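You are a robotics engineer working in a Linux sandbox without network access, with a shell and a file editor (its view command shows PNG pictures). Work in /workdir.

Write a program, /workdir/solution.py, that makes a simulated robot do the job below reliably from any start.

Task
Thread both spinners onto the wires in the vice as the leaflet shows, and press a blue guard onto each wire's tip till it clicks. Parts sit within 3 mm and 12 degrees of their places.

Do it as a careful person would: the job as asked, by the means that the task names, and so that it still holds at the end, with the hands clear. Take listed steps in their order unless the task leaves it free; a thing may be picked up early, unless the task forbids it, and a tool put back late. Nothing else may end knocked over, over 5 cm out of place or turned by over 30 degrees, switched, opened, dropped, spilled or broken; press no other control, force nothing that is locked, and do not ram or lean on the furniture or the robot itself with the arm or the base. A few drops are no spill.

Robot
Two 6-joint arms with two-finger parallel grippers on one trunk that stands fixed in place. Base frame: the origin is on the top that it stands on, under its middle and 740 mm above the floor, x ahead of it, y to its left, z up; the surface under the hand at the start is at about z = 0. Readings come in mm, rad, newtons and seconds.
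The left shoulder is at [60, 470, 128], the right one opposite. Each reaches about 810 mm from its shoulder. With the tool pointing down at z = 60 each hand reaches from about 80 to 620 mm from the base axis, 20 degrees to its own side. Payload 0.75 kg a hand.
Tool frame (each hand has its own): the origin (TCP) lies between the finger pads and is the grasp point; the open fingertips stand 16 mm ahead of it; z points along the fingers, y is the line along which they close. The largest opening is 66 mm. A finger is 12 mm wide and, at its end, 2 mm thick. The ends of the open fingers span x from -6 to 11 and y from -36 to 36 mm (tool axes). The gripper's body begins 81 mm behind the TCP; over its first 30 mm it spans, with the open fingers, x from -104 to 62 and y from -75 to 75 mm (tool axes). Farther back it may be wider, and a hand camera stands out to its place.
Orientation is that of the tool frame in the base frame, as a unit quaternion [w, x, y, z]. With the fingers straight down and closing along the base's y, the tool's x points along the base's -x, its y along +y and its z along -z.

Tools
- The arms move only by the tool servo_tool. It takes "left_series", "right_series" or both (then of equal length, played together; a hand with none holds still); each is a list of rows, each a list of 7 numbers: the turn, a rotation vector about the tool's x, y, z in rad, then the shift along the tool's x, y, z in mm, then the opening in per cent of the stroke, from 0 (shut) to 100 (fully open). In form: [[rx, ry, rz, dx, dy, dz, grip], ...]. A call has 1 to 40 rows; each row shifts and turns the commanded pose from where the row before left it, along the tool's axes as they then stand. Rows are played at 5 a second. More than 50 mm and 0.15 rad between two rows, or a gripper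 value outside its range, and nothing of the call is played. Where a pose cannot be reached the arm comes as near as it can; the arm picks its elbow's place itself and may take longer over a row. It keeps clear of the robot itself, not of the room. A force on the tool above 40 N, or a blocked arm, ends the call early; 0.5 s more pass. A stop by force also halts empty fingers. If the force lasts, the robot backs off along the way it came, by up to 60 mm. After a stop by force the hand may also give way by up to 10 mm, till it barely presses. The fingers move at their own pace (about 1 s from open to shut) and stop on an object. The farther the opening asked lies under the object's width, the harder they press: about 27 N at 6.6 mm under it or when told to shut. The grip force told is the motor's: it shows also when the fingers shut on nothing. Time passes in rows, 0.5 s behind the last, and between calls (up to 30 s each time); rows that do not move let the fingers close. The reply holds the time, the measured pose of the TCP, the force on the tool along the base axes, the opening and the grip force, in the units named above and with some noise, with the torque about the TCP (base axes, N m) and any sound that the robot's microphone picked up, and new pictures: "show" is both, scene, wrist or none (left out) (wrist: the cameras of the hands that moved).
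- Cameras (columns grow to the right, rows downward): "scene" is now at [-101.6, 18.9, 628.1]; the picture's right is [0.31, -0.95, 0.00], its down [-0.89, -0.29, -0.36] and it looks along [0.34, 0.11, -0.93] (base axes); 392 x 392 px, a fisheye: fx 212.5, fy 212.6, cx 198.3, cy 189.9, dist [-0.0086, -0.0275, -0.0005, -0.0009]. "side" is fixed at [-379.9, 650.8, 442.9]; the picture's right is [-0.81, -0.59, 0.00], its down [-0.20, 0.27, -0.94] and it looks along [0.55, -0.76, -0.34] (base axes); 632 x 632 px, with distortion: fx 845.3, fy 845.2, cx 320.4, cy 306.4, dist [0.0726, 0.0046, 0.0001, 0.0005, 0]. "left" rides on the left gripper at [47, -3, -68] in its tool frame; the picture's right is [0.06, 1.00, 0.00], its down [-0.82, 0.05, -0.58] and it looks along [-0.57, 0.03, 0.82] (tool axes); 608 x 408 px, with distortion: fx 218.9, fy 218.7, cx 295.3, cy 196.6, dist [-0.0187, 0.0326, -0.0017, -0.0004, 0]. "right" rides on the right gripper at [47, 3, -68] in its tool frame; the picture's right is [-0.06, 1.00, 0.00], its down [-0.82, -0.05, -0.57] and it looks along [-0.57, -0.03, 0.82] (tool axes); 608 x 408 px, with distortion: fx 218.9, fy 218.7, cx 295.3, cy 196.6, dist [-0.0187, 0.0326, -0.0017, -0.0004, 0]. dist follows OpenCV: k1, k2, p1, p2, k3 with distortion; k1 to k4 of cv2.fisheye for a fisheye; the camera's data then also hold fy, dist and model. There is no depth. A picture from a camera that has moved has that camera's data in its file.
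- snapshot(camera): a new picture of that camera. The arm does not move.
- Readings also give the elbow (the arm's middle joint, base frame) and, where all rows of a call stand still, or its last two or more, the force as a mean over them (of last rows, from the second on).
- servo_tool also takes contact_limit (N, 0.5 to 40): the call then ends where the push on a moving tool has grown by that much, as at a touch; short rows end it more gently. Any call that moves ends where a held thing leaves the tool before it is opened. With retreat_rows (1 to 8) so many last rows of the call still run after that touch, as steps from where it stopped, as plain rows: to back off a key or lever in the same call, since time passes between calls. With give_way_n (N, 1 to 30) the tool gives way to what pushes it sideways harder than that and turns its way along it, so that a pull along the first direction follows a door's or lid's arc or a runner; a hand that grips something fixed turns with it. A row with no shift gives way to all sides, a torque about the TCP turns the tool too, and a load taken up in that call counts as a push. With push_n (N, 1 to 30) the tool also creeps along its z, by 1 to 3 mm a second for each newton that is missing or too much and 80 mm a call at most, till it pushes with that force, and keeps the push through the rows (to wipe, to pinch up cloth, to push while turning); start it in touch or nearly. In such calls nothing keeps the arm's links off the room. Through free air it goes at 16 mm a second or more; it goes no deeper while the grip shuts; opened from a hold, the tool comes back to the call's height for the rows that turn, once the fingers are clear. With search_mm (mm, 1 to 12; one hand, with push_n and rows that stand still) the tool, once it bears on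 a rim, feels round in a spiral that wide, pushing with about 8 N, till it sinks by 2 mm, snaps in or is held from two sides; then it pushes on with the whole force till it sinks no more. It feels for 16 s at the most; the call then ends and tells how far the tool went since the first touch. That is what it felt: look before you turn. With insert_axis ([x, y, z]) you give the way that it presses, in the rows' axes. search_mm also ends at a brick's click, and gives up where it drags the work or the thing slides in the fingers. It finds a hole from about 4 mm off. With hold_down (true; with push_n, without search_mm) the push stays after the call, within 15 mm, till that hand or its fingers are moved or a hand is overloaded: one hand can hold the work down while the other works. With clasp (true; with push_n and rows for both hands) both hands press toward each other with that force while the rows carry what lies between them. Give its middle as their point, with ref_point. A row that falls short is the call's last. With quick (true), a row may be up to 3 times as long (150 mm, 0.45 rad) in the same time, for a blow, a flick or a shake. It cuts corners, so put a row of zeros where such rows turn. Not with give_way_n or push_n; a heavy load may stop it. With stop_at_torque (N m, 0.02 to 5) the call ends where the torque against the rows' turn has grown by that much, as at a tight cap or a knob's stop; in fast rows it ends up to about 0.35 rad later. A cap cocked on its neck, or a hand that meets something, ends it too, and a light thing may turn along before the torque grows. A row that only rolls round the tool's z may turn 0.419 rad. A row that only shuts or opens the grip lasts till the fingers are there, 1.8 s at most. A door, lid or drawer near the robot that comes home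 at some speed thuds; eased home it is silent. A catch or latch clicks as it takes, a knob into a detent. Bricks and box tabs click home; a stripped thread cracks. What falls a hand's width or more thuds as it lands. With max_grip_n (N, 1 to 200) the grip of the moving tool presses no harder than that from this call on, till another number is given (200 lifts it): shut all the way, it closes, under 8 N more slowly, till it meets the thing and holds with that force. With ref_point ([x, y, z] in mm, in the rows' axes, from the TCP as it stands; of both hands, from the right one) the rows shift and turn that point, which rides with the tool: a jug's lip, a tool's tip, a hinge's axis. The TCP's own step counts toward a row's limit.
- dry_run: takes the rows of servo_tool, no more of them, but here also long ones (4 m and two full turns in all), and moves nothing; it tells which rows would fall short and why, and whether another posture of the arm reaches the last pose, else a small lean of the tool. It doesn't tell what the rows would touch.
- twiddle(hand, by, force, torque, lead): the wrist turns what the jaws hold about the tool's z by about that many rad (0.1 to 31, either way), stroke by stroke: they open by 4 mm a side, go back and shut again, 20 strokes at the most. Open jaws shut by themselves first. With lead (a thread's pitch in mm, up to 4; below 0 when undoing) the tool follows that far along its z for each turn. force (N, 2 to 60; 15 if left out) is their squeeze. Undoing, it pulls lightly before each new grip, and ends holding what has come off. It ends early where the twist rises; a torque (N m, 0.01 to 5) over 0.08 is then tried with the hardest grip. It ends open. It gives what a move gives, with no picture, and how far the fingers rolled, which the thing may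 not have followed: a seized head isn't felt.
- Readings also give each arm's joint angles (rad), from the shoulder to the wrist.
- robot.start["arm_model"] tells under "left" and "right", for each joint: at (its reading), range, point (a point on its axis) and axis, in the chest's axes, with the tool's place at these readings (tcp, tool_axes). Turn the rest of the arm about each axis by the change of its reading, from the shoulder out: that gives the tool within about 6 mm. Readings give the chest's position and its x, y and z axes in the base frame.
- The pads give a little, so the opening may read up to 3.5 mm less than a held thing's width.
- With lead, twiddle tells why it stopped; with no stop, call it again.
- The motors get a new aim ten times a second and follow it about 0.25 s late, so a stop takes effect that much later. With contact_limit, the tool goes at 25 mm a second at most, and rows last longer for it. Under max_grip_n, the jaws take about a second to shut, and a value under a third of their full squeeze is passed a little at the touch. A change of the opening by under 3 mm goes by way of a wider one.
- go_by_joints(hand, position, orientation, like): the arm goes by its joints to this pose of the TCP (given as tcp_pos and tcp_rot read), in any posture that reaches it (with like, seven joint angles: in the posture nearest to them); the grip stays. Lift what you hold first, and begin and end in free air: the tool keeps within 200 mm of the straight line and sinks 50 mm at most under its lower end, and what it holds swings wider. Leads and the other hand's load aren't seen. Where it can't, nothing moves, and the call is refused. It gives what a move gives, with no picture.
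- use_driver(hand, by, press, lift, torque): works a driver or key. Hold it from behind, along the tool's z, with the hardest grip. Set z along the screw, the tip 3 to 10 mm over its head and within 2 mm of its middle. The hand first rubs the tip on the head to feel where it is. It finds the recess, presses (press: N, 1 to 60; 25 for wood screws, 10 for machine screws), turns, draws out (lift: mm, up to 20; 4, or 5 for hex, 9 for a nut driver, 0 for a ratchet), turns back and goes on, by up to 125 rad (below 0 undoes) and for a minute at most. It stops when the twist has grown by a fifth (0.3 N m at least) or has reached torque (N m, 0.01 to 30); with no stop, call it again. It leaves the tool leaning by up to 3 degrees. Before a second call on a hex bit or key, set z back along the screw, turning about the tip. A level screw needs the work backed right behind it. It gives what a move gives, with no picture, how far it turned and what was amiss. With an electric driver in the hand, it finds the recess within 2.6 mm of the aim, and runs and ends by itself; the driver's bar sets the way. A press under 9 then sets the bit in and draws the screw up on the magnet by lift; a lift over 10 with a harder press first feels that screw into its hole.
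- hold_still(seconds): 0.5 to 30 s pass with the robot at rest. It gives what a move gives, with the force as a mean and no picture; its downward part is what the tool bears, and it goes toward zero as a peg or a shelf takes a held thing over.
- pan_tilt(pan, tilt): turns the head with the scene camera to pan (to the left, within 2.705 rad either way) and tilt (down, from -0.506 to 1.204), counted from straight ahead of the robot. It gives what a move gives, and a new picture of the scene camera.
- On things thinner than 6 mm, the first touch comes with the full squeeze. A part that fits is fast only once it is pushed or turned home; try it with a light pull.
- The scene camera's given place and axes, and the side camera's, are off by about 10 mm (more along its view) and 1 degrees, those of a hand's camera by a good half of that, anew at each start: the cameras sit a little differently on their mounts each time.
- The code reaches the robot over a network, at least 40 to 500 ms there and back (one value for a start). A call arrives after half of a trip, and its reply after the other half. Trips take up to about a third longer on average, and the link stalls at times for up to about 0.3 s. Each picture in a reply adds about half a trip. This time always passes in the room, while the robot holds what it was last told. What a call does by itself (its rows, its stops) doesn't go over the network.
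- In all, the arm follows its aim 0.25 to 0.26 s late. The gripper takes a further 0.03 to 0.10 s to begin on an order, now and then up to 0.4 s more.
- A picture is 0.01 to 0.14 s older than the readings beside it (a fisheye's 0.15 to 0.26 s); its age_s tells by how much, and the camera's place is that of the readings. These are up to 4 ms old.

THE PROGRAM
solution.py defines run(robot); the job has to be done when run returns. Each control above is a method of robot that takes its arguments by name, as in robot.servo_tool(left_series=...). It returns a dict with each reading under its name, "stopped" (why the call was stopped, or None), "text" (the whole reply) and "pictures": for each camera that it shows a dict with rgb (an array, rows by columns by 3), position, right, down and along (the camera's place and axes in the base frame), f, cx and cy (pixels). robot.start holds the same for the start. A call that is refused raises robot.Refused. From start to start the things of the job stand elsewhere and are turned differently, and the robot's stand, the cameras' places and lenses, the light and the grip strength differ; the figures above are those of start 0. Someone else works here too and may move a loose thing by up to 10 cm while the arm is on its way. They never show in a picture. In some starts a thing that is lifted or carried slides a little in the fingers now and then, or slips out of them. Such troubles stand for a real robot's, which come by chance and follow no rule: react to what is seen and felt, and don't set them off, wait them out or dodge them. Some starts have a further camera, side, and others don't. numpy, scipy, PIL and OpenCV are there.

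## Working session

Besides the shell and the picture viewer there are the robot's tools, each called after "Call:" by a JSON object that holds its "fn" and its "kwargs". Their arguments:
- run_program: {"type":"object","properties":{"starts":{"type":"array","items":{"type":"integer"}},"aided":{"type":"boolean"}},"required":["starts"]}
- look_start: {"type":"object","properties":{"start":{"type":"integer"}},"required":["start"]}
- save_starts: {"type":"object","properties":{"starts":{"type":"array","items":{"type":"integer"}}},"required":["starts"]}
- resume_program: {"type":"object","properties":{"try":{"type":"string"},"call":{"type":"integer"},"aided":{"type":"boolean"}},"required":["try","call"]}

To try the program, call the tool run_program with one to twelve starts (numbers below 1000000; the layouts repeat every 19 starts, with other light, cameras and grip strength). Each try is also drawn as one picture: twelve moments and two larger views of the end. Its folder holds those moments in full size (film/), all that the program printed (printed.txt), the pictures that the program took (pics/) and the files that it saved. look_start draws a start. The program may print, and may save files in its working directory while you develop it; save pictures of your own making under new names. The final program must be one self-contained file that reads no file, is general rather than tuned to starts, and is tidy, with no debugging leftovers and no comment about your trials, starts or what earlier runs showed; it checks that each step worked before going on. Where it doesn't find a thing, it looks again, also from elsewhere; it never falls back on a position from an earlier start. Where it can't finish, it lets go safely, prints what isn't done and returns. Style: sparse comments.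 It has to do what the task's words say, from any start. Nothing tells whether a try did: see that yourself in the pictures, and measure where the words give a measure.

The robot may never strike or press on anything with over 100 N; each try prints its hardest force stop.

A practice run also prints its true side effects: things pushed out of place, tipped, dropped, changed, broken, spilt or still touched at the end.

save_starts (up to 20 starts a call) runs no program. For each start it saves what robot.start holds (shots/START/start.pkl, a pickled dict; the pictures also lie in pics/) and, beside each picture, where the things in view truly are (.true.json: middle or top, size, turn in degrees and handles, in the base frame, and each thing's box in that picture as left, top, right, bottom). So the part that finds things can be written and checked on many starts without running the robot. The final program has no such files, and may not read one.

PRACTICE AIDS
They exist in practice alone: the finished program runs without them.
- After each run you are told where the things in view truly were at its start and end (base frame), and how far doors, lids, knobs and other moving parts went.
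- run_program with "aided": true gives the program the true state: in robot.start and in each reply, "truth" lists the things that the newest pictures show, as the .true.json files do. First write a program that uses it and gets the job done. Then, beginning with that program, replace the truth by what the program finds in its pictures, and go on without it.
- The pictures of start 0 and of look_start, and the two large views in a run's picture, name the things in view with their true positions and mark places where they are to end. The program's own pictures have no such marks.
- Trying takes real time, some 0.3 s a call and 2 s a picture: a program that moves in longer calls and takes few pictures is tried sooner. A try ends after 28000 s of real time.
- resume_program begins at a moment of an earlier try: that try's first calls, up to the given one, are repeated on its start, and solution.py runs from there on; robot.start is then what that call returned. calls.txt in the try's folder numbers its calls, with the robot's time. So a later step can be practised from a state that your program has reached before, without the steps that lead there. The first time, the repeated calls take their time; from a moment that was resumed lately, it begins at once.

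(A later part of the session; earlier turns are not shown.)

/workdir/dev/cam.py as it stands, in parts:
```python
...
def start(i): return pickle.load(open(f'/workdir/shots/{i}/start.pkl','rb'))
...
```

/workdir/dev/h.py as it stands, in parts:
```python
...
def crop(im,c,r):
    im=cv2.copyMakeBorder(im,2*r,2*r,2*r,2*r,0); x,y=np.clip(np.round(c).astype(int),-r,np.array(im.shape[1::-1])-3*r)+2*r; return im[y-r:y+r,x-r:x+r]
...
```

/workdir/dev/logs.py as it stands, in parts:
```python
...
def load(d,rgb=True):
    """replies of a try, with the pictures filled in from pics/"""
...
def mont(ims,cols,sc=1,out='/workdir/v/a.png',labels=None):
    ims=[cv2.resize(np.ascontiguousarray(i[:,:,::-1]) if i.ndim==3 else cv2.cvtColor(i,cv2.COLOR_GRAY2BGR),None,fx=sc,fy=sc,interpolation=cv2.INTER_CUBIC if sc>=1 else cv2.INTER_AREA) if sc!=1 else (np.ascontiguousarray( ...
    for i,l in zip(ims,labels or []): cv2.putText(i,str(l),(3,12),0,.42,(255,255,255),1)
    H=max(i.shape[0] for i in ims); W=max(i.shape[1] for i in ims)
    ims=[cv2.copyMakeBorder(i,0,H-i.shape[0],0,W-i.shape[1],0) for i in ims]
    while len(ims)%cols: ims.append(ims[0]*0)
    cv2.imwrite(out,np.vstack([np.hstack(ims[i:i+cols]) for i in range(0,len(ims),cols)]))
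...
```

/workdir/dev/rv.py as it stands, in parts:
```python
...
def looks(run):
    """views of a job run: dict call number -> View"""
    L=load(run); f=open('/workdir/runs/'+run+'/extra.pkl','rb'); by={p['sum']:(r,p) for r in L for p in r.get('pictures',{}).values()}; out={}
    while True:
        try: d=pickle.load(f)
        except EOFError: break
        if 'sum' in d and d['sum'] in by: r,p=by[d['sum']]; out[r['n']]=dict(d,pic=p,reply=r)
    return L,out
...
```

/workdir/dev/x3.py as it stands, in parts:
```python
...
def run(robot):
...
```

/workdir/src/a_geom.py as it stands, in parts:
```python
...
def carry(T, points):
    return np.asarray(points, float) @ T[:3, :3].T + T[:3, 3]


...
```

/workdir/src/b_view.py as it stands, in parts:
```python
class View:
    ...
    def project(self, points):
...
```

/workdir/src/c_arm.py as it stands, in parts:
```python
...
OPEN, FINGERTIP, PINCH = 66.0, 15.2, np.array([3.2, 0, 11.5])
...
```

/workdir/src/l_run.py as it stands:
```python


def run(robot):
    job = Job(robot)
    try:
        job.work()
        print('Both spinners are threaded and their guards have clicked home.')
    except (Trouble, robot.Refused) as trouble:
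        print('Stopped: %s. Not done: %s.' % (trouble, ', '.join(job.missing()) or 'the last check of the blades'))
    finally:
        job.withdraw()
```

Call:
{"fn": "run_program", "kwargs": {"starts": [38,41,42,44,46,47,51,52], "aided": true}}

```text
start 38: the program ran to its end; ended at 1081 s after 445 calls; force stops 0; side effects: none; picture: runs/018_start38/film.png
truly, at the start (base frame, mm): red sleeve middle [92.0, 95.0, 18.0], turned 121.0 degrees; black bead middle [193.0, 149.0, 22.0], turned -90.0 degrees; yellow bead middle [245.0, 89.0, 22.0], turned -90.0 degrees; brass bell weight middle [185.0, -85.0, 16.0], turned 139.0 degrees; red bead middle [141.0, 149.0, 22.0], turned -90.0 degrees; silver twin blade middle [39.0, -214.0, 6.0], turned -9.0 degrees; red bead middle [245.0, 209.0, 22.0], turned -90.0 degrees; green sleeve middle [337.0, -97.0, 9.0], turned 82.0 degrees; white bead middle [193.0, 89.0, 22.0], turned -90.0 degrees; silver spinner body middle [155.0, -230.0, 19.0], turned 58.0 degrees; orange bead middle [245.0, 149.0, 22.0], turned -90.0 degrees; yellow bead middle [141.0, 89.0, 22.0], turned -90.0 degrees; brass twin blade middle [285.0, -190.0, 6.0], turned -106.0 degrees; black bead middle [193.0, 209.0, 22.0], turned -90.0 degrees; blue tip guard middle [151.0, 269.0, 8.0], turned -160.0 degrees; blue tip guard middle [329.0, 99.0, 8.0], turned -39.0 degrees
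truly, at the end (base frame, mm): red sleeve middle [120.0, -1.0, 76.0], turned 88.0 degrees; black bead middle [120.0, -1.0, 90.0], turned 29.0 degrees; brass spinner body middle [120.0, -1.0, 108.0], turned -130.0 degrees; yellow bead middle [120.0, -102.0, 131.0], turned -3.0 degrees; brass bell weight middle [120.0, -1.0, 138.0], turned 25.0 degrees; red bead middle [120.0, -1.0, 149.0], turned 105.0 degrees; silver twin blade middle [120.0, -1.0, 161.0], turned 91.0 degrees; red bead middle [120.0, -2.0, 172.0], turned 60.0 degrees; green sleeve middle [120.0, -101.0, 76.0], turned -174.0 degrees; white bead middle [120.0, -102.0, 90.0], turned 145.0 degrees; silver spinner body middle [120.0, -102.0, 105.0], turned 173.0 degrees; orange bead middle [120.0, -101.0, 120.0], turned 167.0 degrees; yellow bead middle [119.0, -1.0, 126.0], turned 151.0 degrees; brass twin blade middle [120.0, -102.0, 142.0], turned 91.0 degrees; black bead middle [121.0, -102.0, 153.0], turned -75.0 degrees; blue tip guard middle [120.0, -1.0, 192.0], turned -41.0 degrees
Both spinners are threaded and their guards have clicked home.

start 41: the program ran to its end; ended at 1140 s after 452 calls; force stops 0; side effects: none; picture: runs/018_start41/film.png
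truly, at the start (base frame, mm): red sleeve middle [139.0, 59.0, 18.0], turned -51.0 degrees; black bead middle [243.0, 149.0, 22.0], turned -90.0 degrees; brass spinner body middle [162.0, 120.0, 22.0], turned -87.0 degrees; yellow bead middle [295.0, 89.0, 22.0], turned -90.0 degrees; brass bell weight middle [73.0, -68.0, 7.0], turned 166.0 degrees; red bead middle [191.0, 149.0, 22.0], turned -90.0 degrees; silver twin blade middle [143.0, -296.0, 15.0], turned 107.0 degrees; red bead middle [295.0, 209.0, 22.0], turned -90.0 degrees; green sleeve middle [225.0, -47.0, 18.0], turned -166.0 degrees; white bead middle [243.0, 89.0, 22.0], turned -90.0 degrees; silver spinner body middle [310.0, -94.0, 19.0], turned -75.0 degrees; orange bead middle [295.0, 149.0, 22.0], turned -90.0 degrees; yellow bead middle [191.0, 89.0, 22.0], turned -90.0 degrees; brass twin blade middle [377.0, -219.0, 6.0], turned -39.0 degrees; black bead middle [243.0, 209.0, 22.0], turned -90.0 degrees; blue tip guard middle [340.0, -49.0, 8.0], turned 159.0 degrees
truly, at the end (base frame, mm): red sleeve middle [170.0, -2.0, 76.0], turned 54.0 degrees; black bead middle [169.0, -1.0, 90.0], turned 22.0 degrees; brass spinner body middle [171.0, -1.0, 108.0], turned -158.0 degrees; yellow bead middle [170.0, -101.0, 131.0], turned -21.0 degrees; brass bell weight middle [170.0, -2.0, 138.0], turned -22.0 degrees; red bead middle [170.0, -2.0, 149.0], turned 0.0 degrees; silver twin blade middle [170.0, -2.0, 161.0], turned 91.0 degrees; red bead middle [170.0, -1.0, 172.0], turned -3.0 degrees; green sleeve middle [170.0, -100.0, 76.0], turned 22.0 degrees; white bead middle [170.0, -102.0, 90.0], turned 150.0 degrees; silver spinner body middle [170.0, -102.0, 105.0], turned 5.0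 degrees; orange bead middle [171.0, -101.0, 120.0], turned -142.0 degrees; yellow bead middle [170.0, -1.0, 126.0], turned 131.0 degrees; brass twin blade middle [171.0, -101.0, 142.0], turned -90.0 degrees; black bead middle [171.0, -100.0, 153.0], turned -34.0 degrees; blue tip guard middle [170.0, -101.0, 173.0], turned -108.0 degrees
Trying again: the black bead missed the wire
Trying again: the black bead missed the wire
Both spinners are threaded and their guards have clicked home.

start 42: the program ran to its end; ended at 1157 s after 467 calls; force stops 0; side effects: none; picture: runs/018_start42/film.png
truly, at the start (base frame, mm): red sleeve middle [343.0, -227.0, 9.0], turned 168.0 degrees; black bead middle [243.0, 149.0, 22.0], turned -90.0 degrees; brass spinner body middle [255.0, -339.0, 22.0], turned 124.0 degrees; yellow bead middle [295.0, 89.0, 22.0], turned -90.0 degrees; brass bell weight middle [135.0, -183.0, 16.0], turned -160.0 degrees; red bead middle [191.0, 149.0, 22.0], turned -90.0 degrees; silver twin blade middle [186.0, -351.0, 15.0], turned -97.0 degrees; red bead middle [295.0, 209.0, 22.0], turned -90.0 degrees; white bead middle [243.0, 89.0, 22.0], turned -90.0 degrees; silver spinner body middle [323.0, 26.0, 19.0], turned -33.0 degrees; orange bead middle [295.0, 149.0, 22.0], turned -90.0 degrees; yellow bead middle [191.0, 89.0, 22.0], turned -90.0 degrees; brass twin blade middle [256.0, -235.0, 15.0], turned 129.0 degrees; black bead middle [243.0, 209.0, 22.0], turned -90.0 degrees; blue tip guard middle [351.0, -85.0, 8.0], turned 158.0 degrees; blue tip guard middle [318.0, -77.0, 17.0], turned -152.0 degrees
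truly, at the end (base frame, mm): red sleeve middle [171.0, -1.0, 76.0], turned -37.0 degrees; black bead middle [170.0, -1.0, 90.0], turned 32.0 degrees; brass spinner body middle [170.0, -1.0, 108.0], turned -69.0 degrees; yellow bead middle [170.0, -101.0, 131.0], turned -5.0 degrees; brass bell weight middle [170.0, -1.0, 138.0], turned 50.0 degrees; red bead middle [170.0, -2.0, 149.0], turned 103.0 degrees; silver twin blade middle [170.0, -2.0, 161.0], turned 91.0 degrees; red bead middle [170.0, -1.0, 172.0], turned 1.0 degrees; green sleeve middle [170.0, -101.0, 76.0], turned -126.0 degrees; white bead middle [170.0, -101.0, 90.0], turned -8.0 degrees; silver spinner body middle [170.0, -101.0, 105.0], turned 49.0 degrees; orange bead middle [170.0, -102.0, 120.0], turned 117.0 degrees; yellow bead middle [170.0, -1.0, 126.0], turned 23.0 degrees; brass twin blade middle [170.0, -102.0, 142.0], turned 90.0 degrees; black bead middle [170.0, -101.0, 153.0], turned 180.0 degrees; blue tip guard middle [170.0, -101.0, 173.0], turned -66.0 degrees
Trying again: stopped in row 21 (right hand): the held thing left the tool; the commanded pose is now the measured one
Both spinners are threaded and their guards have clicked home.

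start 44: the program ran to its end; ended at 1174 s after 486 calls; force stops 0; side effects: none; picture: runs/018_start44/film.png
truly, at the start (base frame, mm): red sleeve middle [323.0, -371.0, 5.0], turned 34.0 degrees; black bead middle [243.0, 149.0, 22.0], turned -90.0 degrees; brass spinner body middle [314.0, -23.0, 22.0], turned -11.0 degrees; yellow bead middle [295.0, 89.0, 22.0], turned -90.0 degrees; brass bell weight middle [340.0, -136.0, 7.0], turned -153.0 degrees; red bead middle [191.0, 149.0, 22.0], turned -90.0 degrees; silver twin blade middle [132.0, -303.0, 15.0], turned 34.0 degrees; red bead middle [295.0, 209.0, 22.0], turned -90.0 degrees; green sleeve middle [391.0, -219.0, 9.0], turned 127.0 degrees; white bead middle [243.0, 89.0, 22.0], turned -90.0 degrees; orange bead middle [295.0, 149.0, 22.0], turned -90.0 degrees; yellow bead middle [191.0, 89.0, 22.0], turned -90.0 degrees; brass twin blade middle [391.0, -111.0, 6.0], turned -67.0 degrees; black bead middle [243.0, 209.0, 22.0], turned -90.0 degrees; blue tip guard middle [295.0, -211.0, 17.0], turned 45.0 degrees; red sock middle [337.0, 463.0, 22.0]
truly, at the end (base frame, mm): red sleeve middle [170.0, -1.0, 76.0], turned 124.0 degrees; black bead middle [169.0, -100.0, 153.0], turned 59.0 degrees; brass spinner body middle [170.0, 0.0, 108.0], turned 154.0 degrees; yellow bead middle [170.0, -101.0, 131.0], turned -9.0 degrees; brass bell weight middle [170.0, 0.0, 138.0], turned -52.0 degrees; red bead middle [170.0, -1.0, 149.0], turned 106.0 degrees; silver twin blade middle [170.0, -1.0, 161.0], turned -89.0 degrees; red bead middle [170.0, 0.0, 172.0], turned 3.0 degrees; green sleeve middle [170.0, -101.0, 76.0], turned -120.0 degrees; white bead middle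 [169.0, -100.0, 90.0], turned -90.0 degrees; silver spinner body middle [170.0, -100.0, 105.0], turned -9.0 degrees; orange bead middle [170.0, -101.0, 120.0], turned 150.0 degrees; yellow bead middle [169.0, 0.0, 126.0], turned 45.0 degrees; brass twin blade middle [170.0, -101.0, 142.0], turned -90.0 degrees; black bead middle [170.0, 0.0, 90.0], turned 61.0 degrees; blue tip guard middle [170.0, -101.0, 173.0], turned -6.0 degrees
Trying again: the brass body is no longer where it was
Trying again: the blue guard did not click
Both spinners are threaded and their guards have clicked home.

start 46: the program ran to its end; ended at 1118 s after 423 calls; force stops 0; side effects: none; picture: runs/018_start46/film.png
truly, at the start (base frame, mm): red sleeve middle [341.0, -45.0, 5.0], turned 83.0 degrees; black bead middle [243.0, 149.0, 22.0], turned -90.0 degrees; brass spinner body middle [341.0, -383.0, 6.0], turned -116.0 degrees; yellow bead middle [295.0, 89.0, 22.0], turned -90.0 degrees; brass bell weight middle [100.0, -42.0, 7.0], turned 83.0 degrees; red bead middle [191.0, 149.0, 22.0], turned -90.0 degrees; silver twin blade middle [349.0, 125.0, 6.0], turned 50.0 degrees; red bead middle [295.0, 209.0, 22.0], turned -90.0 degrees; green sleeve middle [261.0, -57.0, 18.0], turned 29.0 degrees; white bead middle [243.0, 89.0, 22.0], turned -90.0 degrees; silver spinner body middle [371.0, -31.0, 10.0], turned 45.0 degrees; orange bead middle [295.0, 149.0, 22.0], turned -90.0 degrees; yellow bead middle [191.0, 89.0, 22.0], turned -90.0 degrees; brass twin blade middle [316.0, -312.0, 15.0], turned -46.0 degrees; black bead middle [243.0, 209.0, 22.0], turned -90.0 degrees; blue tip guard middle [290.0, 37.0, 17.0], turned 73.0 degrees
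truly, at the end (base frame, mm): red sleeve middle [170.0, -1.0, 76.0], turned 88.0 degrees; black bead middle [171.0, -1.0, 90.0], turned 59.0 degrees; brass spinner body middle [171.0, -1.0, 108.0], turned -174.0 degrees; yellow bead middle [170.0, -101.0, 131.0], turned -8.0 degrees; brass bell weight middle [170.0, 0.0, 138.0], turned -143.0 degrees; red bead middle [171.0, -1.0, 149.0], turned 43.0 degrees; silver twin blade middle [170.0, -1.0, 161.0], turned 91.0 degrees; red bead middle [171.0, -1.0, 172.0], turned 60.0 degrees; green sleeve middle [170.0, -100.0, 76.0], turned -153.0 degrees; white bead middle [170.0, -101.0, 90.0], turned 157.0 degrees; silver spinner body middle [170.0, -101.0, 105.0], turned 143.0 degrees; orange bead middle [170.0, -102.0, 120.0], turned 14.0 degrees; yellow bead middle [170.0, -1.0, 126.0], turned -81.0 degrees; brass twin blade middle [170.0, -102.0, 142.0], turned -90.0 degrees; black bead middle [169.0, -101.0, 153.0], turned 180.0 degrees; blue tip guard middle [170.0, -101.0, 173.0], turned -135.0 degrees
Trying again: the yellow bead missed the wire
Trying again: the yellow bead missed the wire
Both spinners are threaded and their guards have clicked home.

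start 47: the program ran to its end; ended at 1319 s after 461 calls; force stops 0; side effects: none; picture: runs/018_start47/film.png
truly, at the start (base frame, mm): red sleeve middle [191.0, -297.0, 5.0], turned 68.0 degrees; black bead middle [343.0, 149.0, 22.0], turned -90.0 degrees; brass spinner body middle [439.0, -368.0, 13.0], turned -53.0 degrees; yellow bead middle [395.0, 89.0, 22.0], turned -90.0 degrees; brass bell weight middle [295.0, -220.0, 16.0], turned 176.0 degrees; red bead middle [291.0, 149.0, 22.0], turned -90.0 degrees; silver twin blade middle [295.0, -359.0, 15.0], turned -178.0 degrees; red bead middle [395.0, 209.0, 22.0], turned -90.0 degrees; green sleeve middle [369.0, -97.0, 18.0], turned -163.0 degrees; white bead middle [343.0, 89.0, 22.0], turned -90.0 degrees; silver spinner body middle [192.0, -79.0, 10.0], turned 59.0 degrees; orange bead middle [395.0, 149.0, 22.0], turned -90.0 degrees; yellow bead middle [291.0, 89.0, 22.0], turned -90.0 degrees; brass twin blade middle [456.0, -204.0, 6.0], turned 94.0 degrees; black bead middle [343.0, 209.0, 22.0], turned -90.0 degrees; blue tip guard middle [206.0, -15.0, 6.0], turned 90.0 degrees
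truly, at the end (base frame, mm): red sleeve middle [270.0, -1.0, 76.0], turned 24.0 degrees; black bead middle [271.0, -1.0, 90.0], turned -1.0 degrees; brass spinner body middle [270.0, -1.0, 108.0], turned 132.0 degrees; yellow bead middle [271.0, -101.0, 131.0], turned -175.0 degrees; brass bell weight middle [271.0, -1.0, 138.0], turned 66.0 degrees; red bead middle [271.0, -1.0, 172.0], turned -2.0 degrees; silver twin blade middle [271.0, -1.0, 161.0], turned -90.0 degrees; red bead middle [271.0, -1.0, 149.0], turned -1.0 degrees; green sleeve middle [271.0, -101.0, 76.0], turned 97.0 degrees; white bead middle [271.0, -101.0, 90.0], turned 179.0 degrees; silver spinner body middle [271.0, -102.0, 105.0], turned 179.0 degrees; orange bead middle [271.0, -101.0, 120.0], turned -105.0 degrees; yellow bead middle [270.0, -1.0, 126.0], turned -3.0 degrees; brass twin blade middle [270.0, -102.0, 142.0], turned -90.0 degrees; black bead middle [271.0, -101.0, 153.0], turned -120.0 degrees; blue tip guard middle [271.0, -2.0, 192.0], turned -159.0 degrees
Trying again: the silver body is no longer where it was
Trying again: the blue guard did not click
Both spinners are threaded and their guards have clicked home.

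start 51: the program ran to its end; ended at 913 s after 375 calls; force stops 0; side effects: long blade is still touched; picture: runs/018_start51/film.png
truly, at the start (base frame, mm): red sleeve middle [220.0, -253.0, 18.0], turned 144.0 degrees; black bead middle [343.0, 149.0, 22.0], turned -90.0 degrees; brass spinner body middle [412.0, 26.0, 22.0], turned 66.0 degrees; yellow bead middle [395.0, 89.0, 22.0], turned -90.0 degrees; brass bell weight middle [364.0, -401.0, 8.0], turned 74.0 degrees; red bead middle [291.0, 149.0, 22.0], turned -90.0 degrees; silver twin blade middle [318.0, -281.0, 15.0], turned -157.0 degrees; red bead middle [395.0, 209.0, 22.0], turned -90.0 degrees; green sleeve middle [264.0, -227.0, 18.0], turned -79.0 degrees; white bead middle [343.0, 89.0, 22.0], turned -90.0 degrees; silver spinner body middle [412.0, -285.0, 19.0], turned 131.0 degrees; orange bead middle [395.0, 149.0, 22.0], turned -90.0 degrees; yellow bead middle [291.0, 89.0, 22.0], turned -90.0 degrees; brass twin blade middle [475.0, -231.0, 6.0], turned -106.0 degrees; black bead middle [343.0, 209.0, 22.0], turned -90.0 degrees; blue tip guard middle [367.0, 283.0, 6.0], turned 177.0 degrees
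truly, at the end (base frame, mm): red sleeve middle [269.0, -1.0, 76.0], turned 21.0 degrees; black bead middle [270.0, 0.0, 90.0], turned 1.0 degrees; brass spinner body middle [270.0, -1.0, 108.0], turned -8.0 degrees; yellow bead middle [270.0, -101.0, 131.0], turned 139.0 degrees; brass bell weight middle [271.0, 0.0, 138.0], turned -51.0 degrees; red bead middle [270.0, 0.0, 150.0], turned 38.0 degrees; silver twin blade middle [328.0, -291.0, 68.0], turned -158.0 degrees; green sleeve middle [270.0, -101.0, 76.0], turned -69.0 degrees; white bead middle [270.0, -101.0, 90.0], turned 180.0 degrees; silver spinner body middle [270.0, -101.0, 105.0], turned -128.0 degrees; orange bead middle [270.0, -100.0, 120.0], turned -173.0 degrees; yellow bead middle [270.0, 0.0, 126.0], turned 27.0 degrees; brass twin blade middle [270.0, -100.0, 142.0], turned -90.0 degrees; black bead middle [343.0, 209.0, 22.0], turned -90.0 degrees; blue tip guard middle [367.0, 283.0, 6.0], turned 177.0 degrees; blue tip guard middle [455.0, 67.0, 8.0], turned 10.0 degrees
Trying again: the silver body missed the wire
Trying again: there is no free place for the silver blade
Trying again: there is no free place for the silver blade
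Trying again: there is no free place for the silver blade
Trying again: there is no free place for the silver blade
Trying again: there is no free place for the silver blade
Trying again: there is no free place for the silver blade
Trying again: there is no free place for the silver blade
Trying again: there is no free place for the silver blade
Trying again: there is no free place for the silver blade
Trying again: there is no free place for the silver blade
Trying again: there is no free place for the silver blade
Trying again: there is no free place for the silver blade
Trying again: there is no free place for the silver blade
Trying again: there is no free place for the silver blade
Trying again: there is no free place for the silver blade
Trying again: there is no free place for the silver blade
Stopped: the silver blade could not be put on the long wire. Not done: silver blade on the long wire, black bead on the short wire, red bead on the long wire, blue guard on the short wire, blue guard on the long wire.
Trying again: there is no free place for the silver blade
Trying again: there is no free place for the silver blade
Trying again: there is no free place for the silver blade

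start 52: the program ran to its end; ended at 1099 s after 451 calls; force stops 0; side effects: none; picture: runs/018_start52/film.png
truly, at the start (base frame, mm): red sleeve middle [204.0, -369.0, 9.0], turned 65.0 degrees; black bead middle [243.0, 149.0, 22.0], turned -90.0 degrees; brass spinner body middle [284.0, -332.0, 22.0], turned 83.0 degrees; yellow bead middle [295.0, 89.0, 22.0], turned -90.0 degrees; brass bell weight middle [368.0, -45.0, 8.0], turned 108.0 degrees; red bead middle [191.0, 149.0, 22.0], turned -90.0 degrees; silver twin blade middle [342.0, 70.0, 7.0], turned 143.0 degrees; red bead middle [295.0, 209.0, 22.0], turned -90.0 degrees; green sleeve middle [232.0, 40.0, 18.0], turned -148.0 degrees; white bead middle [243.0, 89.0, 22.0], turned -90.0 degrees; silver spinner body middle [348.0, -217.0, 10.0], turned -12.0 degrees; orange bead middle [295.0, 149.0, 22.0], turned -90.0 degrees; yellow bead middle [191.0, 89.0, 22.0], turned -90.0 degrees; brass twin blade middle [186.0, -205.0, 16.0], turned -134.0 degrees; black bead middle [243.0, 209.0, 22.0], turned -90.0 degrees; blue tip guard middle [99.0, -264.0, 8.0], turned -135.0 degrees
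truly, at the end (base frame, mm): red sleeve middle [170.0, -1.0, 76.0], turned -155.0 degrees; black bead middle [170.0, -1.0, 90.0], turned -1.0 degrees; brass spinner body middle [170.0, -1.0, 108.0], turned -144.0 degrees; yellow bead middle [170.0, 0.0, 126.0], turned 0.0 degrees; brass bell weight middle [171.0, -1.0, 138.0], turned 50.0 degrees; red bead middle [170.0, -1.0, 172.0], turned 46.0 degrees; silver twin blade middle [170.0, -1.0, 161.0], turned 91.0 degrees; red bead middle [171.0, 0.0, 149.0], turned 1.0 degrees; green sleeve middle [170.0, -100.0, 76.0], turned 62.0 degrees; white bead middle [171.0, -101.0, 90.0], turned -8.0 degrees; silver spinner body middle [170.0, -101.0, 105.0], turned 81.0 degrees; orange bead middle [170.0, -101.0, 120.0], turned -120.0 degrees; yellow bead middle [170.0, -100.0, 131.0], turned 4.0 degrees; brass twin blade middle [171.0, -100.0, 142.0], turned -91.0 degrees; black bead middle [170.0, -101.0, 153.0], turned 150.0 degrees; blue tip guard middle [170.0, -1.0, 192.0], turned 31.0 degrees
Trying again: the brass blade is no longer where it was
Both spinners are threaded and their guards have clicked home.
```

```bash
cd /workdir; tail -3 /tmp/mon.txt; sort -k2 -n /tmp/mon.txt | tail -1; pkill -f 'seq 400'
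grep -A22 'PICK silver blade' runs/018_start51/notes.txt | cut -c1-170 | head -32; grep -h calibrated runs/018*/notes.txt | cut -d' ' -f3- | tr '\n' ';'
```

```text
20:04:19 334 0.00 0.05 0.38 1/117 4731
20:04:49 333 0.00 0.05 0.36 3/117 4737
20:05:19 341 0.00 0.04 0.35 1/118 4858
19:48:48 1748 0.40 0.60 0.92 2/156 4480
344 t848 PICK silver blade right lean 16.00 cost 0.86 23.30 2.39 True
345 t855 recheck silver blade 0.31 [ 0.13 -0.99 0.01 0. -0.01 0.02] 57
347 t860  rest silver blade [[0.43 125] [0.42 47] [0.40 6] [0.40 20]]
347 t860 inspect silver blade 0.43 [-0.01 0.53 0.37 1.99 1.28 0.34]
347 t860 PICK silver blade right lean 71.43 cost 3.90 20.00 4.20 False
348 t866 recheck silver blade 0.47 [-0.85 2.42 0.05 0.01 0. -0.02] 102
349 t869 approach [-0.48 0.12 -2.11] [-1.79 -3.11 -4.43 -0.22 8.58 -4.16]
350 t870 recheck silver blade 0.40 [-0.16 -1.15 0.01 0.01 0. -0.01] 35
351 t871 down [-0.68 1.8 -7.07] [ 0.37 -1.72 1.14 0. 0. -0. ]
353 t873 shut 8.90 12.00 [-0.15 -1.91 0.68 -0. 0. -0. ]
355 t876 TROUBLE there is no free place for the silver blade
357 t879 TROUBLE there is no free place for the silver blade
358 t881 TROUBLE there is no free place for the silver blade
359 t883 TROUBLE there is no free place for the silver blade
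360 t885 TROUBLE there is no free place for the silver blade
361 t887 TROUBLE there is no free place for the silver blade
362 t889 TROUBLE there is no free place for the silver blade
363 t891 TROUBLE there is no free place for the silver blade
364 t893 TROUBLE there is no free place for the silver blade
365 t895 TROUBLE there is no free place for the silver blade
366 t897 TROUBLE there is no free place for the silver blade
367 t899 TROUBLE there is no free place for the silver blade
368 t901 TROUBLE there is no free place for the silver blade
369 t903 TROUBLE there is no free place for the silver blade
370 t905 TROUBLE there is no free place for the silver blade
371 t906 TROUBLE there is no free place for the silver blade
372 t908 TROUBLE there is no free place for the silver blade
calibrated right 0.96 [111 306 25];calibrated right 0.97 [107 313 99];calibrated left 0.98 [291 344 130];calibrated right 0.97 [121 321 135];calibrated left 0.98 [268 277 124];calibrated right 0.98 [128 308 139];calibrated left 0.97 [239 295 115];calibrated right 0.97 [125 343 125];calibrated left 0.98 [247 280 118];calibrated right 0.99 [322 166];calibrated left 0.98 [260 306 118];calibrated right 0.99 [350 334 156];calibrated left 0.97 [205 311 122];calibrated right 0.98 [278 328 141];calibrated left 0.97 [208 292 121];calibrated right 0.98 [142 326 127];calibrated left 0.98 [284 320 134];
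```

```bash
cd /workdir; for s in 41 46; do echo == $s; grep -B14 'missed the wire' runs/018_start$s/notes.txt | grep -v approach | cut -c1-150; done
```

```text
== 41
337 t879 down [ 0.65 0.8 -11.04] [-1.11 -0.82 0.34 -0. 0. 0. ]
339 t881 shut 11.50 12.80 [-0.81 -1.12 0.24 -0. -0. 0. ]
342 t892 held black bead 0.53 [-0.15 0.11 -0.14 -0. -0.02 -0. ] 217
346 t901 held black bead 0.54 [-0.03 0.08 -0.39 -0. 0.01 -0. ] 200
346 t901 over tip [ 0.41 -0.18 5.9 ]
347 t903  force [1.30 -5.30 4.70]
347 t903 held black bead 0.48 [ 0.08 0.03 -0.43 0. 0.01 -0. ] 194
347 t903 entered [ 1.56 -0.99 2.35]
348 t905  force [2.10 -5.70 6.90]
348 t905 held black bead 0.49 [-0.21 0.06 -0.37 -0. -0. -0. ] 195
348 t905 entered [ 3.28 -1.02 0.78]
348 t905 TROUBLE the black bead missed the wire
351 t910 held black bead 0.55 [ 0.16 0.06 -0.12 -0. 0.01 0. ] 209
355 t918 held black bead 0.53 [-0.28 0.12 -0.45 0.01 -0.02 0. ] 201
355 t918 over tip [-0.85 0.35 4.8 ]
359 t927 held black bead 0.55 [ 0.06 0.1 -0.13 0. 0. 0. ] 201
359 t927 over tip [0.7 0.45 5.67]
360 t929  force [1.80 -8.90 6.80]
360 t929 held black bead 0.49 [-0.09 0.11 -0.43 0. -0. 0. ] 195
360 t929 entered [ 3.57 -0.53 0.61]
360 t929 TROUBLE the black bead missed the wire
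== 46
171 t502 recheck yellow bead 0.74 [ 0.09 -0.1 -0.05 0. -0. -0. ] 125
172 t504 down [ 0.28 -0.2 -13.03] [-0.24 -0.14 -0.19 -0. -0. 0. ]
174 t506 shut 11.70 12.80 [ 0.63 -0.17 -0.36 -0. -0. 0. ]
178 t520 held yellow bead 0.59 [ 0.71 0.04 0.75 -0.01 -0.01 -0. ] 340
181 t526 held yellow bead 0.60 [ 0.61 0.08 0.95 -0.01 -0. -0. ] 329
181 t526 over tip [-0.08 -0.12 4.42]
182 t529  force [0.70 -2.10 9.50]
182 t529 held yellow bead 0.54 [ 0.5 0.09 1.21 -0.01 0.02 -0. ] 330
182 t529 entered [ 0.9 -0.98 0.17]
183 t531  force [-0.20 -2.00 11.70]
183 t531 held yellow bead 0.51 [ 0.74 -0.07 0.85 -0.01 0.02 -0. ] 326
183 t531 entered [ 0.79 -1.57 0.39]
183 t531 TROUBLE the yellow bead missed the wire
186 t536 held yellow bead 0.59 [ 0.68 0.01 0.69 -0.02 0. -0. ] 343
189 t542 held yellow bead 0.60 [ 0.61 0.03 0.95 -0.01 0.01 -0. ] 335
189 t542 over tip [ 0.36 -0.08 4.23]
190 t545  force [1.50 -4.30 3.80]
190 t545 held yellow bead 0.60 [ 0.56 0.07 1.26 -0.01 0.01 -0. ] 328
190 t545 entered [ 5.6 0.34 -4.55]
190 t545 TROUBLE the yellow bead missed the wire
```

```bash
cd /workdir; export OMP_NUM_THREADS=1 OPENBLAS_NUM_THREADS=1; cat > dev/hv.py <<'E'
"""python3 -m dev.hv RUN n n n [RUN n n ...]: crops round the pinch point"""
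from dev.rv import *
ims=[];lab=[]
for a in sys.argv[1:]:
    if '_' in a: L,D=looks(a); run=a; continue
    d=D[int(a)]; v=mk(d); c=np.round(v.project(carry(d['tool'],PINCH)))
    im=cv2.resize(crop(pic(d['pic'])['rgb'],c,40),None,fx=3,fy=3,interpolation=cv2.INTER_CUBIC)
    ims.append((255*(im/255.)**0.6).astype(np.uint8)); lab.append(run[-2:]+':'+a)
mont(ims,min(len(ims),5),labels=lab)
E
grep -A30 'TROUBLE the black bead missed' runs/018_start41/notes.txt | grep -v approach | tail -14 | cut -c1-140;  grep -A16 'TROUBLE the yellow bead missed' runs/018_start46/notes.txt | grep -v approach | tail -12| cut -c1-140; python3 -m dev.hv 018_start41 342 346 347 348 359 018_start46 178 181 182 183 189
```

```text
372 t956 entered [-1.12 -0.62 -3.05]
373 t958  force [0.40 -5.00 10.90]
373 t958 held black bead 0.54 [ 0.09 0.02 -0.23 0. -0. 0. ] 178
373 t958 low [-1.17 -0.3 17.5 ]
374 t960  force [0.50 -2.70 10.20]
374 t960 held black bead 0.55 [-0.39 -0.04 -0.14 -0.01 0.03 -0. ] 170
374 t960 low [-0.42 0.1 -1.89]
379 t968 on wire black bead 0.67 [-0.25 -0.12 0.79] 1.35 True
379 t968 PICK red bead left lean 16.00 cost 0.01 26.80 0 True
380 t976 recheck red bead 0.84 [ 0.34 0.18 0.01 -0. 0. 0. ] 95
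383 t982 recheck red bead 0.75 [ 0.05 0.08 0.03 -0. 0. -0. ] 91
384 t983 down [ -0.3 -0.14 -13.55] [ 0.22 -0.02 0.21 -0. 0. -0. ]
386 t986 shut 11.70 12.80 [ 0.32 0.52 0.23 0. 0. -0.01]
390 t1000 held red bead 0.76 [-0. 0.13 -0.1 -0.01 0.01 -0. ] 282
197 t573 held yellow bead 0.46 [ 0.9 -0.2 0.89 -0.01 -0.02 -0. ] 243
197 t573 over tip [0.02 0.53 4.94]
198 t576  force [0.40 -1.70 1.70]
198 t576 held yellow bead 0.48 [ 0.89 -0.16 0.92 -0.02 -0.02 -0. ] 239
198 t576 entered [-0.5 0.83 -5.26]
199 t580  force [1.30 -0.70 4.40]
199 t580 held yellow bead 0.52 [ 1.18 -0.35 0.14 -0.01 -0.01 -0. ] 199
199 t580 low [-0.13 -0. 1.16]
204 t590 on wire yellow bead 0.58 [ 0.5 -0.14 0.71] 0.79 True
204 t590 PICK orange bead left lean 24.00 cost 0.05 26.80 0 True
205 t595 recheck orange bead 0.75 [ 0.02 -0.16 -0.04 0. 0. -0. ] 129
207 t599 recheck orange bead 0.83 [ 0.07 -0.04 0.09 -0. 0. -0. ] 105
```

View /workdir/v/a.png

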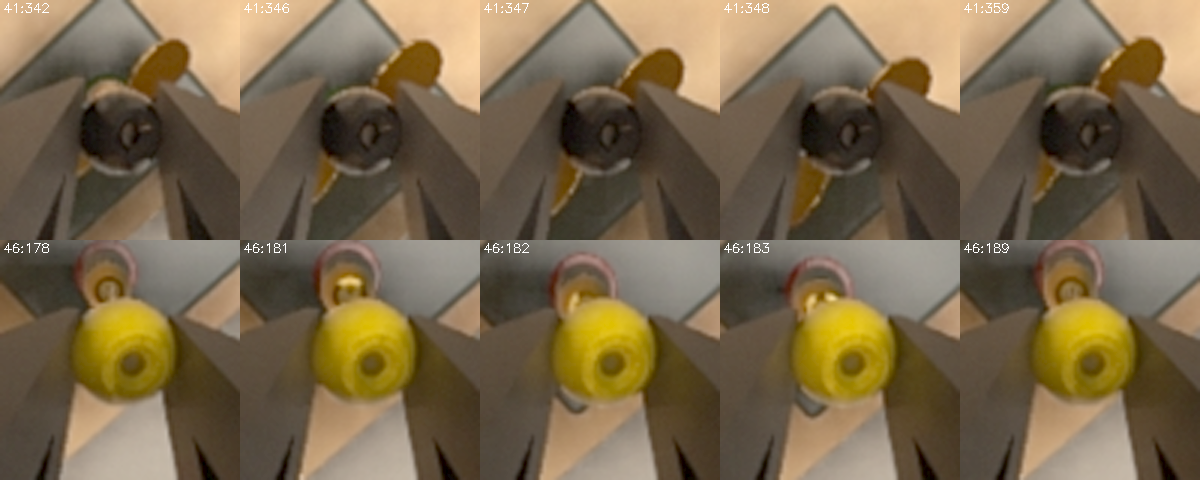

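```bash
cd /workdir; export OMP_NUM_THREADS=1 OPENBLAS_NUM_THREADS=1; python3 -m dev.held 013_start1 013_start2 013_start3 013_start5 018_start{38,41,42,44,46,47,51,52}; python3 - <<'E'
from dev.held import *
S=pickle.load(open('data/held.pkl','rb'))
import itertools
for (run,name),g in itertools.groupby(S,key=lambda d:(d['run'],d['name'])):
    g=[d for d in g if d['true'] is not None and (d['tool']@d['grip'])[2,3]>178]
    if not g: continue
    t=[d['tilt'] for d in g]; t=[min(a,180-a) for a in t]; e=np.array([d['true']-carry(d['tool'],d['grip'][:3,3]) for d in g])
    if max(t)>5 or np.linalg.norm(e.mean(0)[:2])>1.0 or abs(e.mean(0)[2])>1.8: print(run[-7:],name,[d['n'] for d in g][:2],t,e.mean(0).round(1), 'lean',round(np.degrees(np.arccos(-g[0]['grip'][2,2]))))
E
```

```text
824
_start1 silver body [155, 158] [2, 9] [ 0.2 -0.9  0.1] lean 16
_start1 brass bell [218, 221] [2, 2, 2] [-0.3  1.1  1.3] lean 16
_start2 black bead [88, 91] [1, 2, 2] [ 1.4  0.1 -0.4] lean 16
_start2 yellow bead [170, 178] [1, 1, 1] [ 1.5  0.1 -0.6] lean 16
_start3 red sleeve [49, 55] [1, 1, 1] [ 1.1  0.5 -0.4] lean 16
_start3 orange bead [231, 233] [0, 0] [ 0.3 -1.2 -0.3] lean 24
_start5 green sleeve [73, 81] [0, 1, 2, 1] [-0.9  1.  -0.9] lean 24
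_start5 yellow bead [230, 236] [2, 3, 7, 6, 6] [ 0.2  0.4 -1.1] lean 16
_start5 orange bead [269, 274] [6, 4] [2.  0.5 0. ] lean 32
_start5 brass bell [290, 298] [1, 2, 2] [ 1.   0.4 -0.6] lean 16
_start5 red bead [345, 351] [0, 0, 0] [ 1.  -0.1 -0.4] lean 16
_start5 red bead [449, 457] [1, 2, 2] [1.2 0.2 0.7] lean 16
start38 green sleeve [72, 75] [0, 1] [1.3 1.  0.5] lean 24
start41 red sleeve [46, 52] [0, 2, 2] [1.3 0.7 0.7] lean 16
start41 black bead [92, 97] [15, 15, 15] [ 0.7  0.1 -0.6] lean 16
start41 white bead [117, 119] [1, 1] [ 0.8  0.6 -0.1] lean 16
start41 yellow bead [185, 190] [0, 6, 6] [ 0.  -0.1 -1.5] lean 16
start41 orange bead [206, 211] [12, 9] [ 0.4 -1.  -1. ] lean 24
start41 yellow bead [254, 257] [24, 23] [ 0.5 -0.7 -1.3] lean 16
start41 red bead [274, 277] [1, 1, 0] [ 1.3 -0.2  0.1] lean 16
start41 black bead [342, 346] [23, 23, 23, 23, 23, 23, 23, 23, 23, 24] [ 0.8 -0.  -1.2] lean 24
start41 red bead [390, 395] [0, 0, 0] [ 1.2 -0.3  0.3] lean 16
start41 blue guard [412, 416] [1, 1] [ 0.2 -0.1 -2.2] lean 16
start42 black bead [101, 104] [8, 6, 6] [ 0.  -0.2 -0.3] lean 16
start42 yellow bead [196, 200] [14, 16, 14, 14] [ 0.5  0.3 -2.3] lean 16
start42 red bead [282, 290] [1, 25, 25] [-0.5 -0.3 -0.7] lean 16
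start42 red bead [405, 409] [1, 2, 1] [ 1.3 -0.   0.8] lean 16
start44 red sleeve [49, 52] [6, 1, 1] [-1.   0.5 -1.4] lean 64
start44 green sleeve [67, 71] [0, 1, 1, 6] [0.4 0.7 0.9] lean 24
start44 silver body [184, 192] [2, 1] [1.  1.2 0.7] lean 16
start44 brass bell [259, 263] [1, 0, 1, 1] [ 0.   1.1 -0.7] lean 16
start44 red bead [391, 394] [2, 2, 2] [0.5 1.  0.4] lean 16
start44 blue guard [412, 418] [1, 9, 32, 31, 2, 3] [0.4 0.1 2.1] lean 16
start46 green sleeve [67, 70] [1, 1] [ 0.8  1.  -1. ] lean 24
start46 yellow bead [178, 181] [16, 17, 17, 17, 16, 16, 17, 12, 14, 14] [ 0.8  0.1 -0.5] lean 16
start46 orange bead [213, 216] [0, 1] [ 0.9 -0.7 -0.6] lean 24
start46 red bead [272, 278] [2, 0, 1, 0] [ 1.1 -0.  -0.7] lean 16
start46 black bead [345, 348] [1, 1] [ 1.1 -0.2 -0.7] lean 24
start47 green sleeve [68, 72] [0, 1] [ 1.1  0.7 -0.2] lean 24
start47 white bead [111, 116] [1, 0] [ 0.8  0.7 -0.5] lean 24
start47 brass bell [230, 233] [1, 1, 1] [ 1.   0.6 -0.7] lean 16
start47 blue guard [413, 418] [1, 12, 12, 21, 2, 2] [1.  0.7 0.6] lean 48
start51 red sleeve [48, 51] [1, 1, 1] [0.9 0.8 0.2] lean 16
start51 silver body [157, 165] [0, 1, 0, 1, 15, 12, 12, 12] [0.6 0.2 0.1] lean 16
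start51 red bead [303, 307] [13, 13, 13] [ 0.6  0.1 -0.8] lean 16
start52 red sleeve [47, 50] [0, 1, 1] [ 0.7  1.  -0.8] lean 16
start52 green sleeve [67, 71] [1, 1] [0.5 1.1 0.3] lean 24
start52 white bead [111, 117] [1, 18] [ 0.   0.9 -1.3] lean 16
start52 brass body [134, 137] [0, 1, 1] [0.8 0.8 0.4] lean 16
start52 silver body [160, 164] [1, 0] [ 0.3  1.  -1.3] lean 16
start52 yellow bead [182, 185] [2, 1, 1] [ 1.   0.  -0.7] lean 16
start52 brass bell [227, 230] [4, 4, 4, 4] [ 1.2 -0.1  0.4] lean 80
start52 red bead [277, 280] [0, 0, 0] [ 1.1 -0.2 -0.1] lean 16
start52 black bead [367, 374] [1, 2] [ 1.3  0.3 -0.5] lean 24
```

```bash
cd /workdir; export OMP_NUM_THREADS=1 OPENBLAS_NUM_THREADS=1; for s in 44 47; do echo == $s; grep -B40 'did not click' runs/018_start$s/notes.txt | awk '/shut/{f=1} f' | cut -c1-120 | awk '!/PRESS/ || c++%4==0'; done; echo; grep -B12 'missed the wire' runs/018_start51/notes.txt | cut -c1-120; python3 -m dev.hv 018_start44 412 418 419 420 018_start47 413 418 419 018_start51 157 165 166
```

```text
== 44
409 t1026 shut 11.20 11.97 [ 0.67 -0.5 0.03 -0. 0. 0. ]
412 t1033 held blue guard 0.73 [ 0.1 -0.11 -0.06 -0. 0.04 0. ] 373
412 t1033  SLID 0.84 [-1.62 -0.01 0.96 -0. -0.14 -0. ]
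413 t1036 approach [ 1.87 0.04 -3.2 ] [ 1.86 -3.68 -4.37 5.45 7.42 4.1 ]
414 t1038 approach [-0.91 0.81 0.81] [-1.73 -1.04 3.77 -2.88 -2.18 -0.62]
415 t1040 approach [ 0.49 -0.35 -1.15] [ 2.01 -2.15 -1.64 -0.99 -0.22 2.09]
416 t1043 approach [ 0.92 0.44 -0.68] [ 3.12 -1. -1.14 -2.86 3.92 1.13]
417 t1045 approach [ 0.54 -0.13 -0.19] [ 0.14 -2.01 2.43 2.44 -2.64 2.39]
418 t1046 held blue guard 0.75 [-0.09 -0. 0.02 0. -0.01 -0. ] 311
418 t1046 over tip [ 0.47 -0.1 5.17]
419 t1048  force [2.30 3.30 2.20]
419 t1048 held blue guard 0.75 [-0.07 -0.01 0.06 0. -0.01 -0. ] 307
419 t1048 entered [ 1.44 0.35 -5.93]
420 t1050 PRESS [-1.87 -0.57 -0.71] [-48.1 -49.52 173.69] [1.10 1.80 3.50] 11.20
424 t1054 PRESS [-1.6 -0.78 -8.1 ] [-48.39 -49.11 171.06] [4.10 4.80 17.00] 11.20
428 t1059 PRESS [ -2.11 -1.27 -15.9 ] [-47.86 -48.47 168.83] [4.00 2.00 23.10] 11.40
432 t1064 PRESS [ -2.16 -1.17 -15.39] [-47.87 -48.59 158.36] [3.20 0.40 21.00] 10.90
434 t1066 TROUBLE the blue guard did not click
== 47
410 t1210 shut 10.90 11.99 [-0.17 0.88 0.57 0. -0. 0. ]
413 t1220 held blue guard 0.61 [-0.08 0.08 -0.49 -0. -0.01 -0. ] 214
413 t1220  SLID 0.75 [-0.41 0.05 3.14 0. 0.2 0. ]
414 t1224 approach [-0.05 0.58 -4.72] [-1.14 -3.58 -9.17 3.96 5.5 -4.52]
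415 t1226 approach [-1.63 -0.12 -1.46] [ 2.04 -1.17 -2.12 2.54 -1.74 -2.33]
416 t1229 approach [1.49 0.04 0.77] [-2.09 -1. 3.78 -2.18 -1.34 4.55]
417 t1232 approach [ 0.04 0.47 -0.93] [-1.15 -0.09 -2.57 2.11 0.27 -4.61]
418 t1233 held blue guard 0.66 [-0.03 0.02 0.11 -0. 0.01 -0. ] 238
418 t1233 over tip [-0.15 0.4 3.83]
419 t1236  force [-0.30 -0.30 2.80]
419 t1236 held blue guard 0.66 [-0.03 0.03 0.12 -0. 0.01 -0. ] 230
419 t1236 entered [ 0.22 -0.43 -2.67]
420 t1238 PRESS [-0.21 1.12 -2.99] [-49.48 48.69 196.58] [0.30 -2.10 3.50] 10.90
424 t1244 PRESS [ 0.3 2.1 -5.37] [-49.97 47.63 189.05] [0.00 -2.10 6.80] 10.90
428 t1250 PRESS [ 0.21 2.82 -14.65] [-49.8 46.72 188.59] [-0.30 1.10 13.30] 10.90
432 t1256 PRESS [ -0.22 3.24 -23.97] [-49.29 46.13 188.13] [-2.70 6.80 19.30] 10.80
436 t1262 PRESS [ -1.23 7.94 -25.97] [-48.17 41.28 180.35] [1.80 -5.20 16.40] 10.90
439 t1267 TROUBLE the blue guard did not click

169 t430 approach [0.56 1.37 0.26] [ 0.61 -1.28 1.9 -1.41 5.01 -0.41]
170 t432 approach [ 0.69 -0.58 1.51] [ 2.73 -0.01 5.46 -1.85 -6.97 5.1 ]
171 t434 approach [ 0.4 -0.87 0.68] [ 4.12 3.27 -1.61 -5.3 0.6 8.16]
172 t437 approach [ 0.82 -1.44 1.61] [ 2.36 3.43 0.88 1.6 -4.29 1.22]
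173 t438 held silver body 0.72 [-0.05 -0.07 0.72 0.01 0.04 0. ] 304
173 t438 over tip [ 0.9 -1.27 6.65]
174 t440 approach [-0.27 -0.09 0.33] [-0.81 4.24 -5.05 0.95 6.13 -0.08]
175 t441 held silver body 0.67 [-0.1 -0.08 0.62 0. 0.03 -0. ] 301
175 t441 over tip [-0.01 0.01 6.05]
176 t444  force [0.20 1.80 10.40]
176 t444 held silver body 0.69 [-0.25 -0.07 0.25 -0. -0.05 0. ] 298
176 t444 entered [ 0.92 2.78 -1.78]
176 t444 TROUBLE the silver body missed the wireTraceback (most recent call last):
  File "<frozen runpy>", line 203, in _run_module_as_main
  File "<frozen runpy>", line 88, in _run_code
  File "/workdir/dev/hv.py", line 6, in <module>
    d=D[int(a)]; v=mk(d); c=np.round(v.project(carry(d['tool'],PINCH)))
      ~^^^^^^^^
KeyError: 420
```

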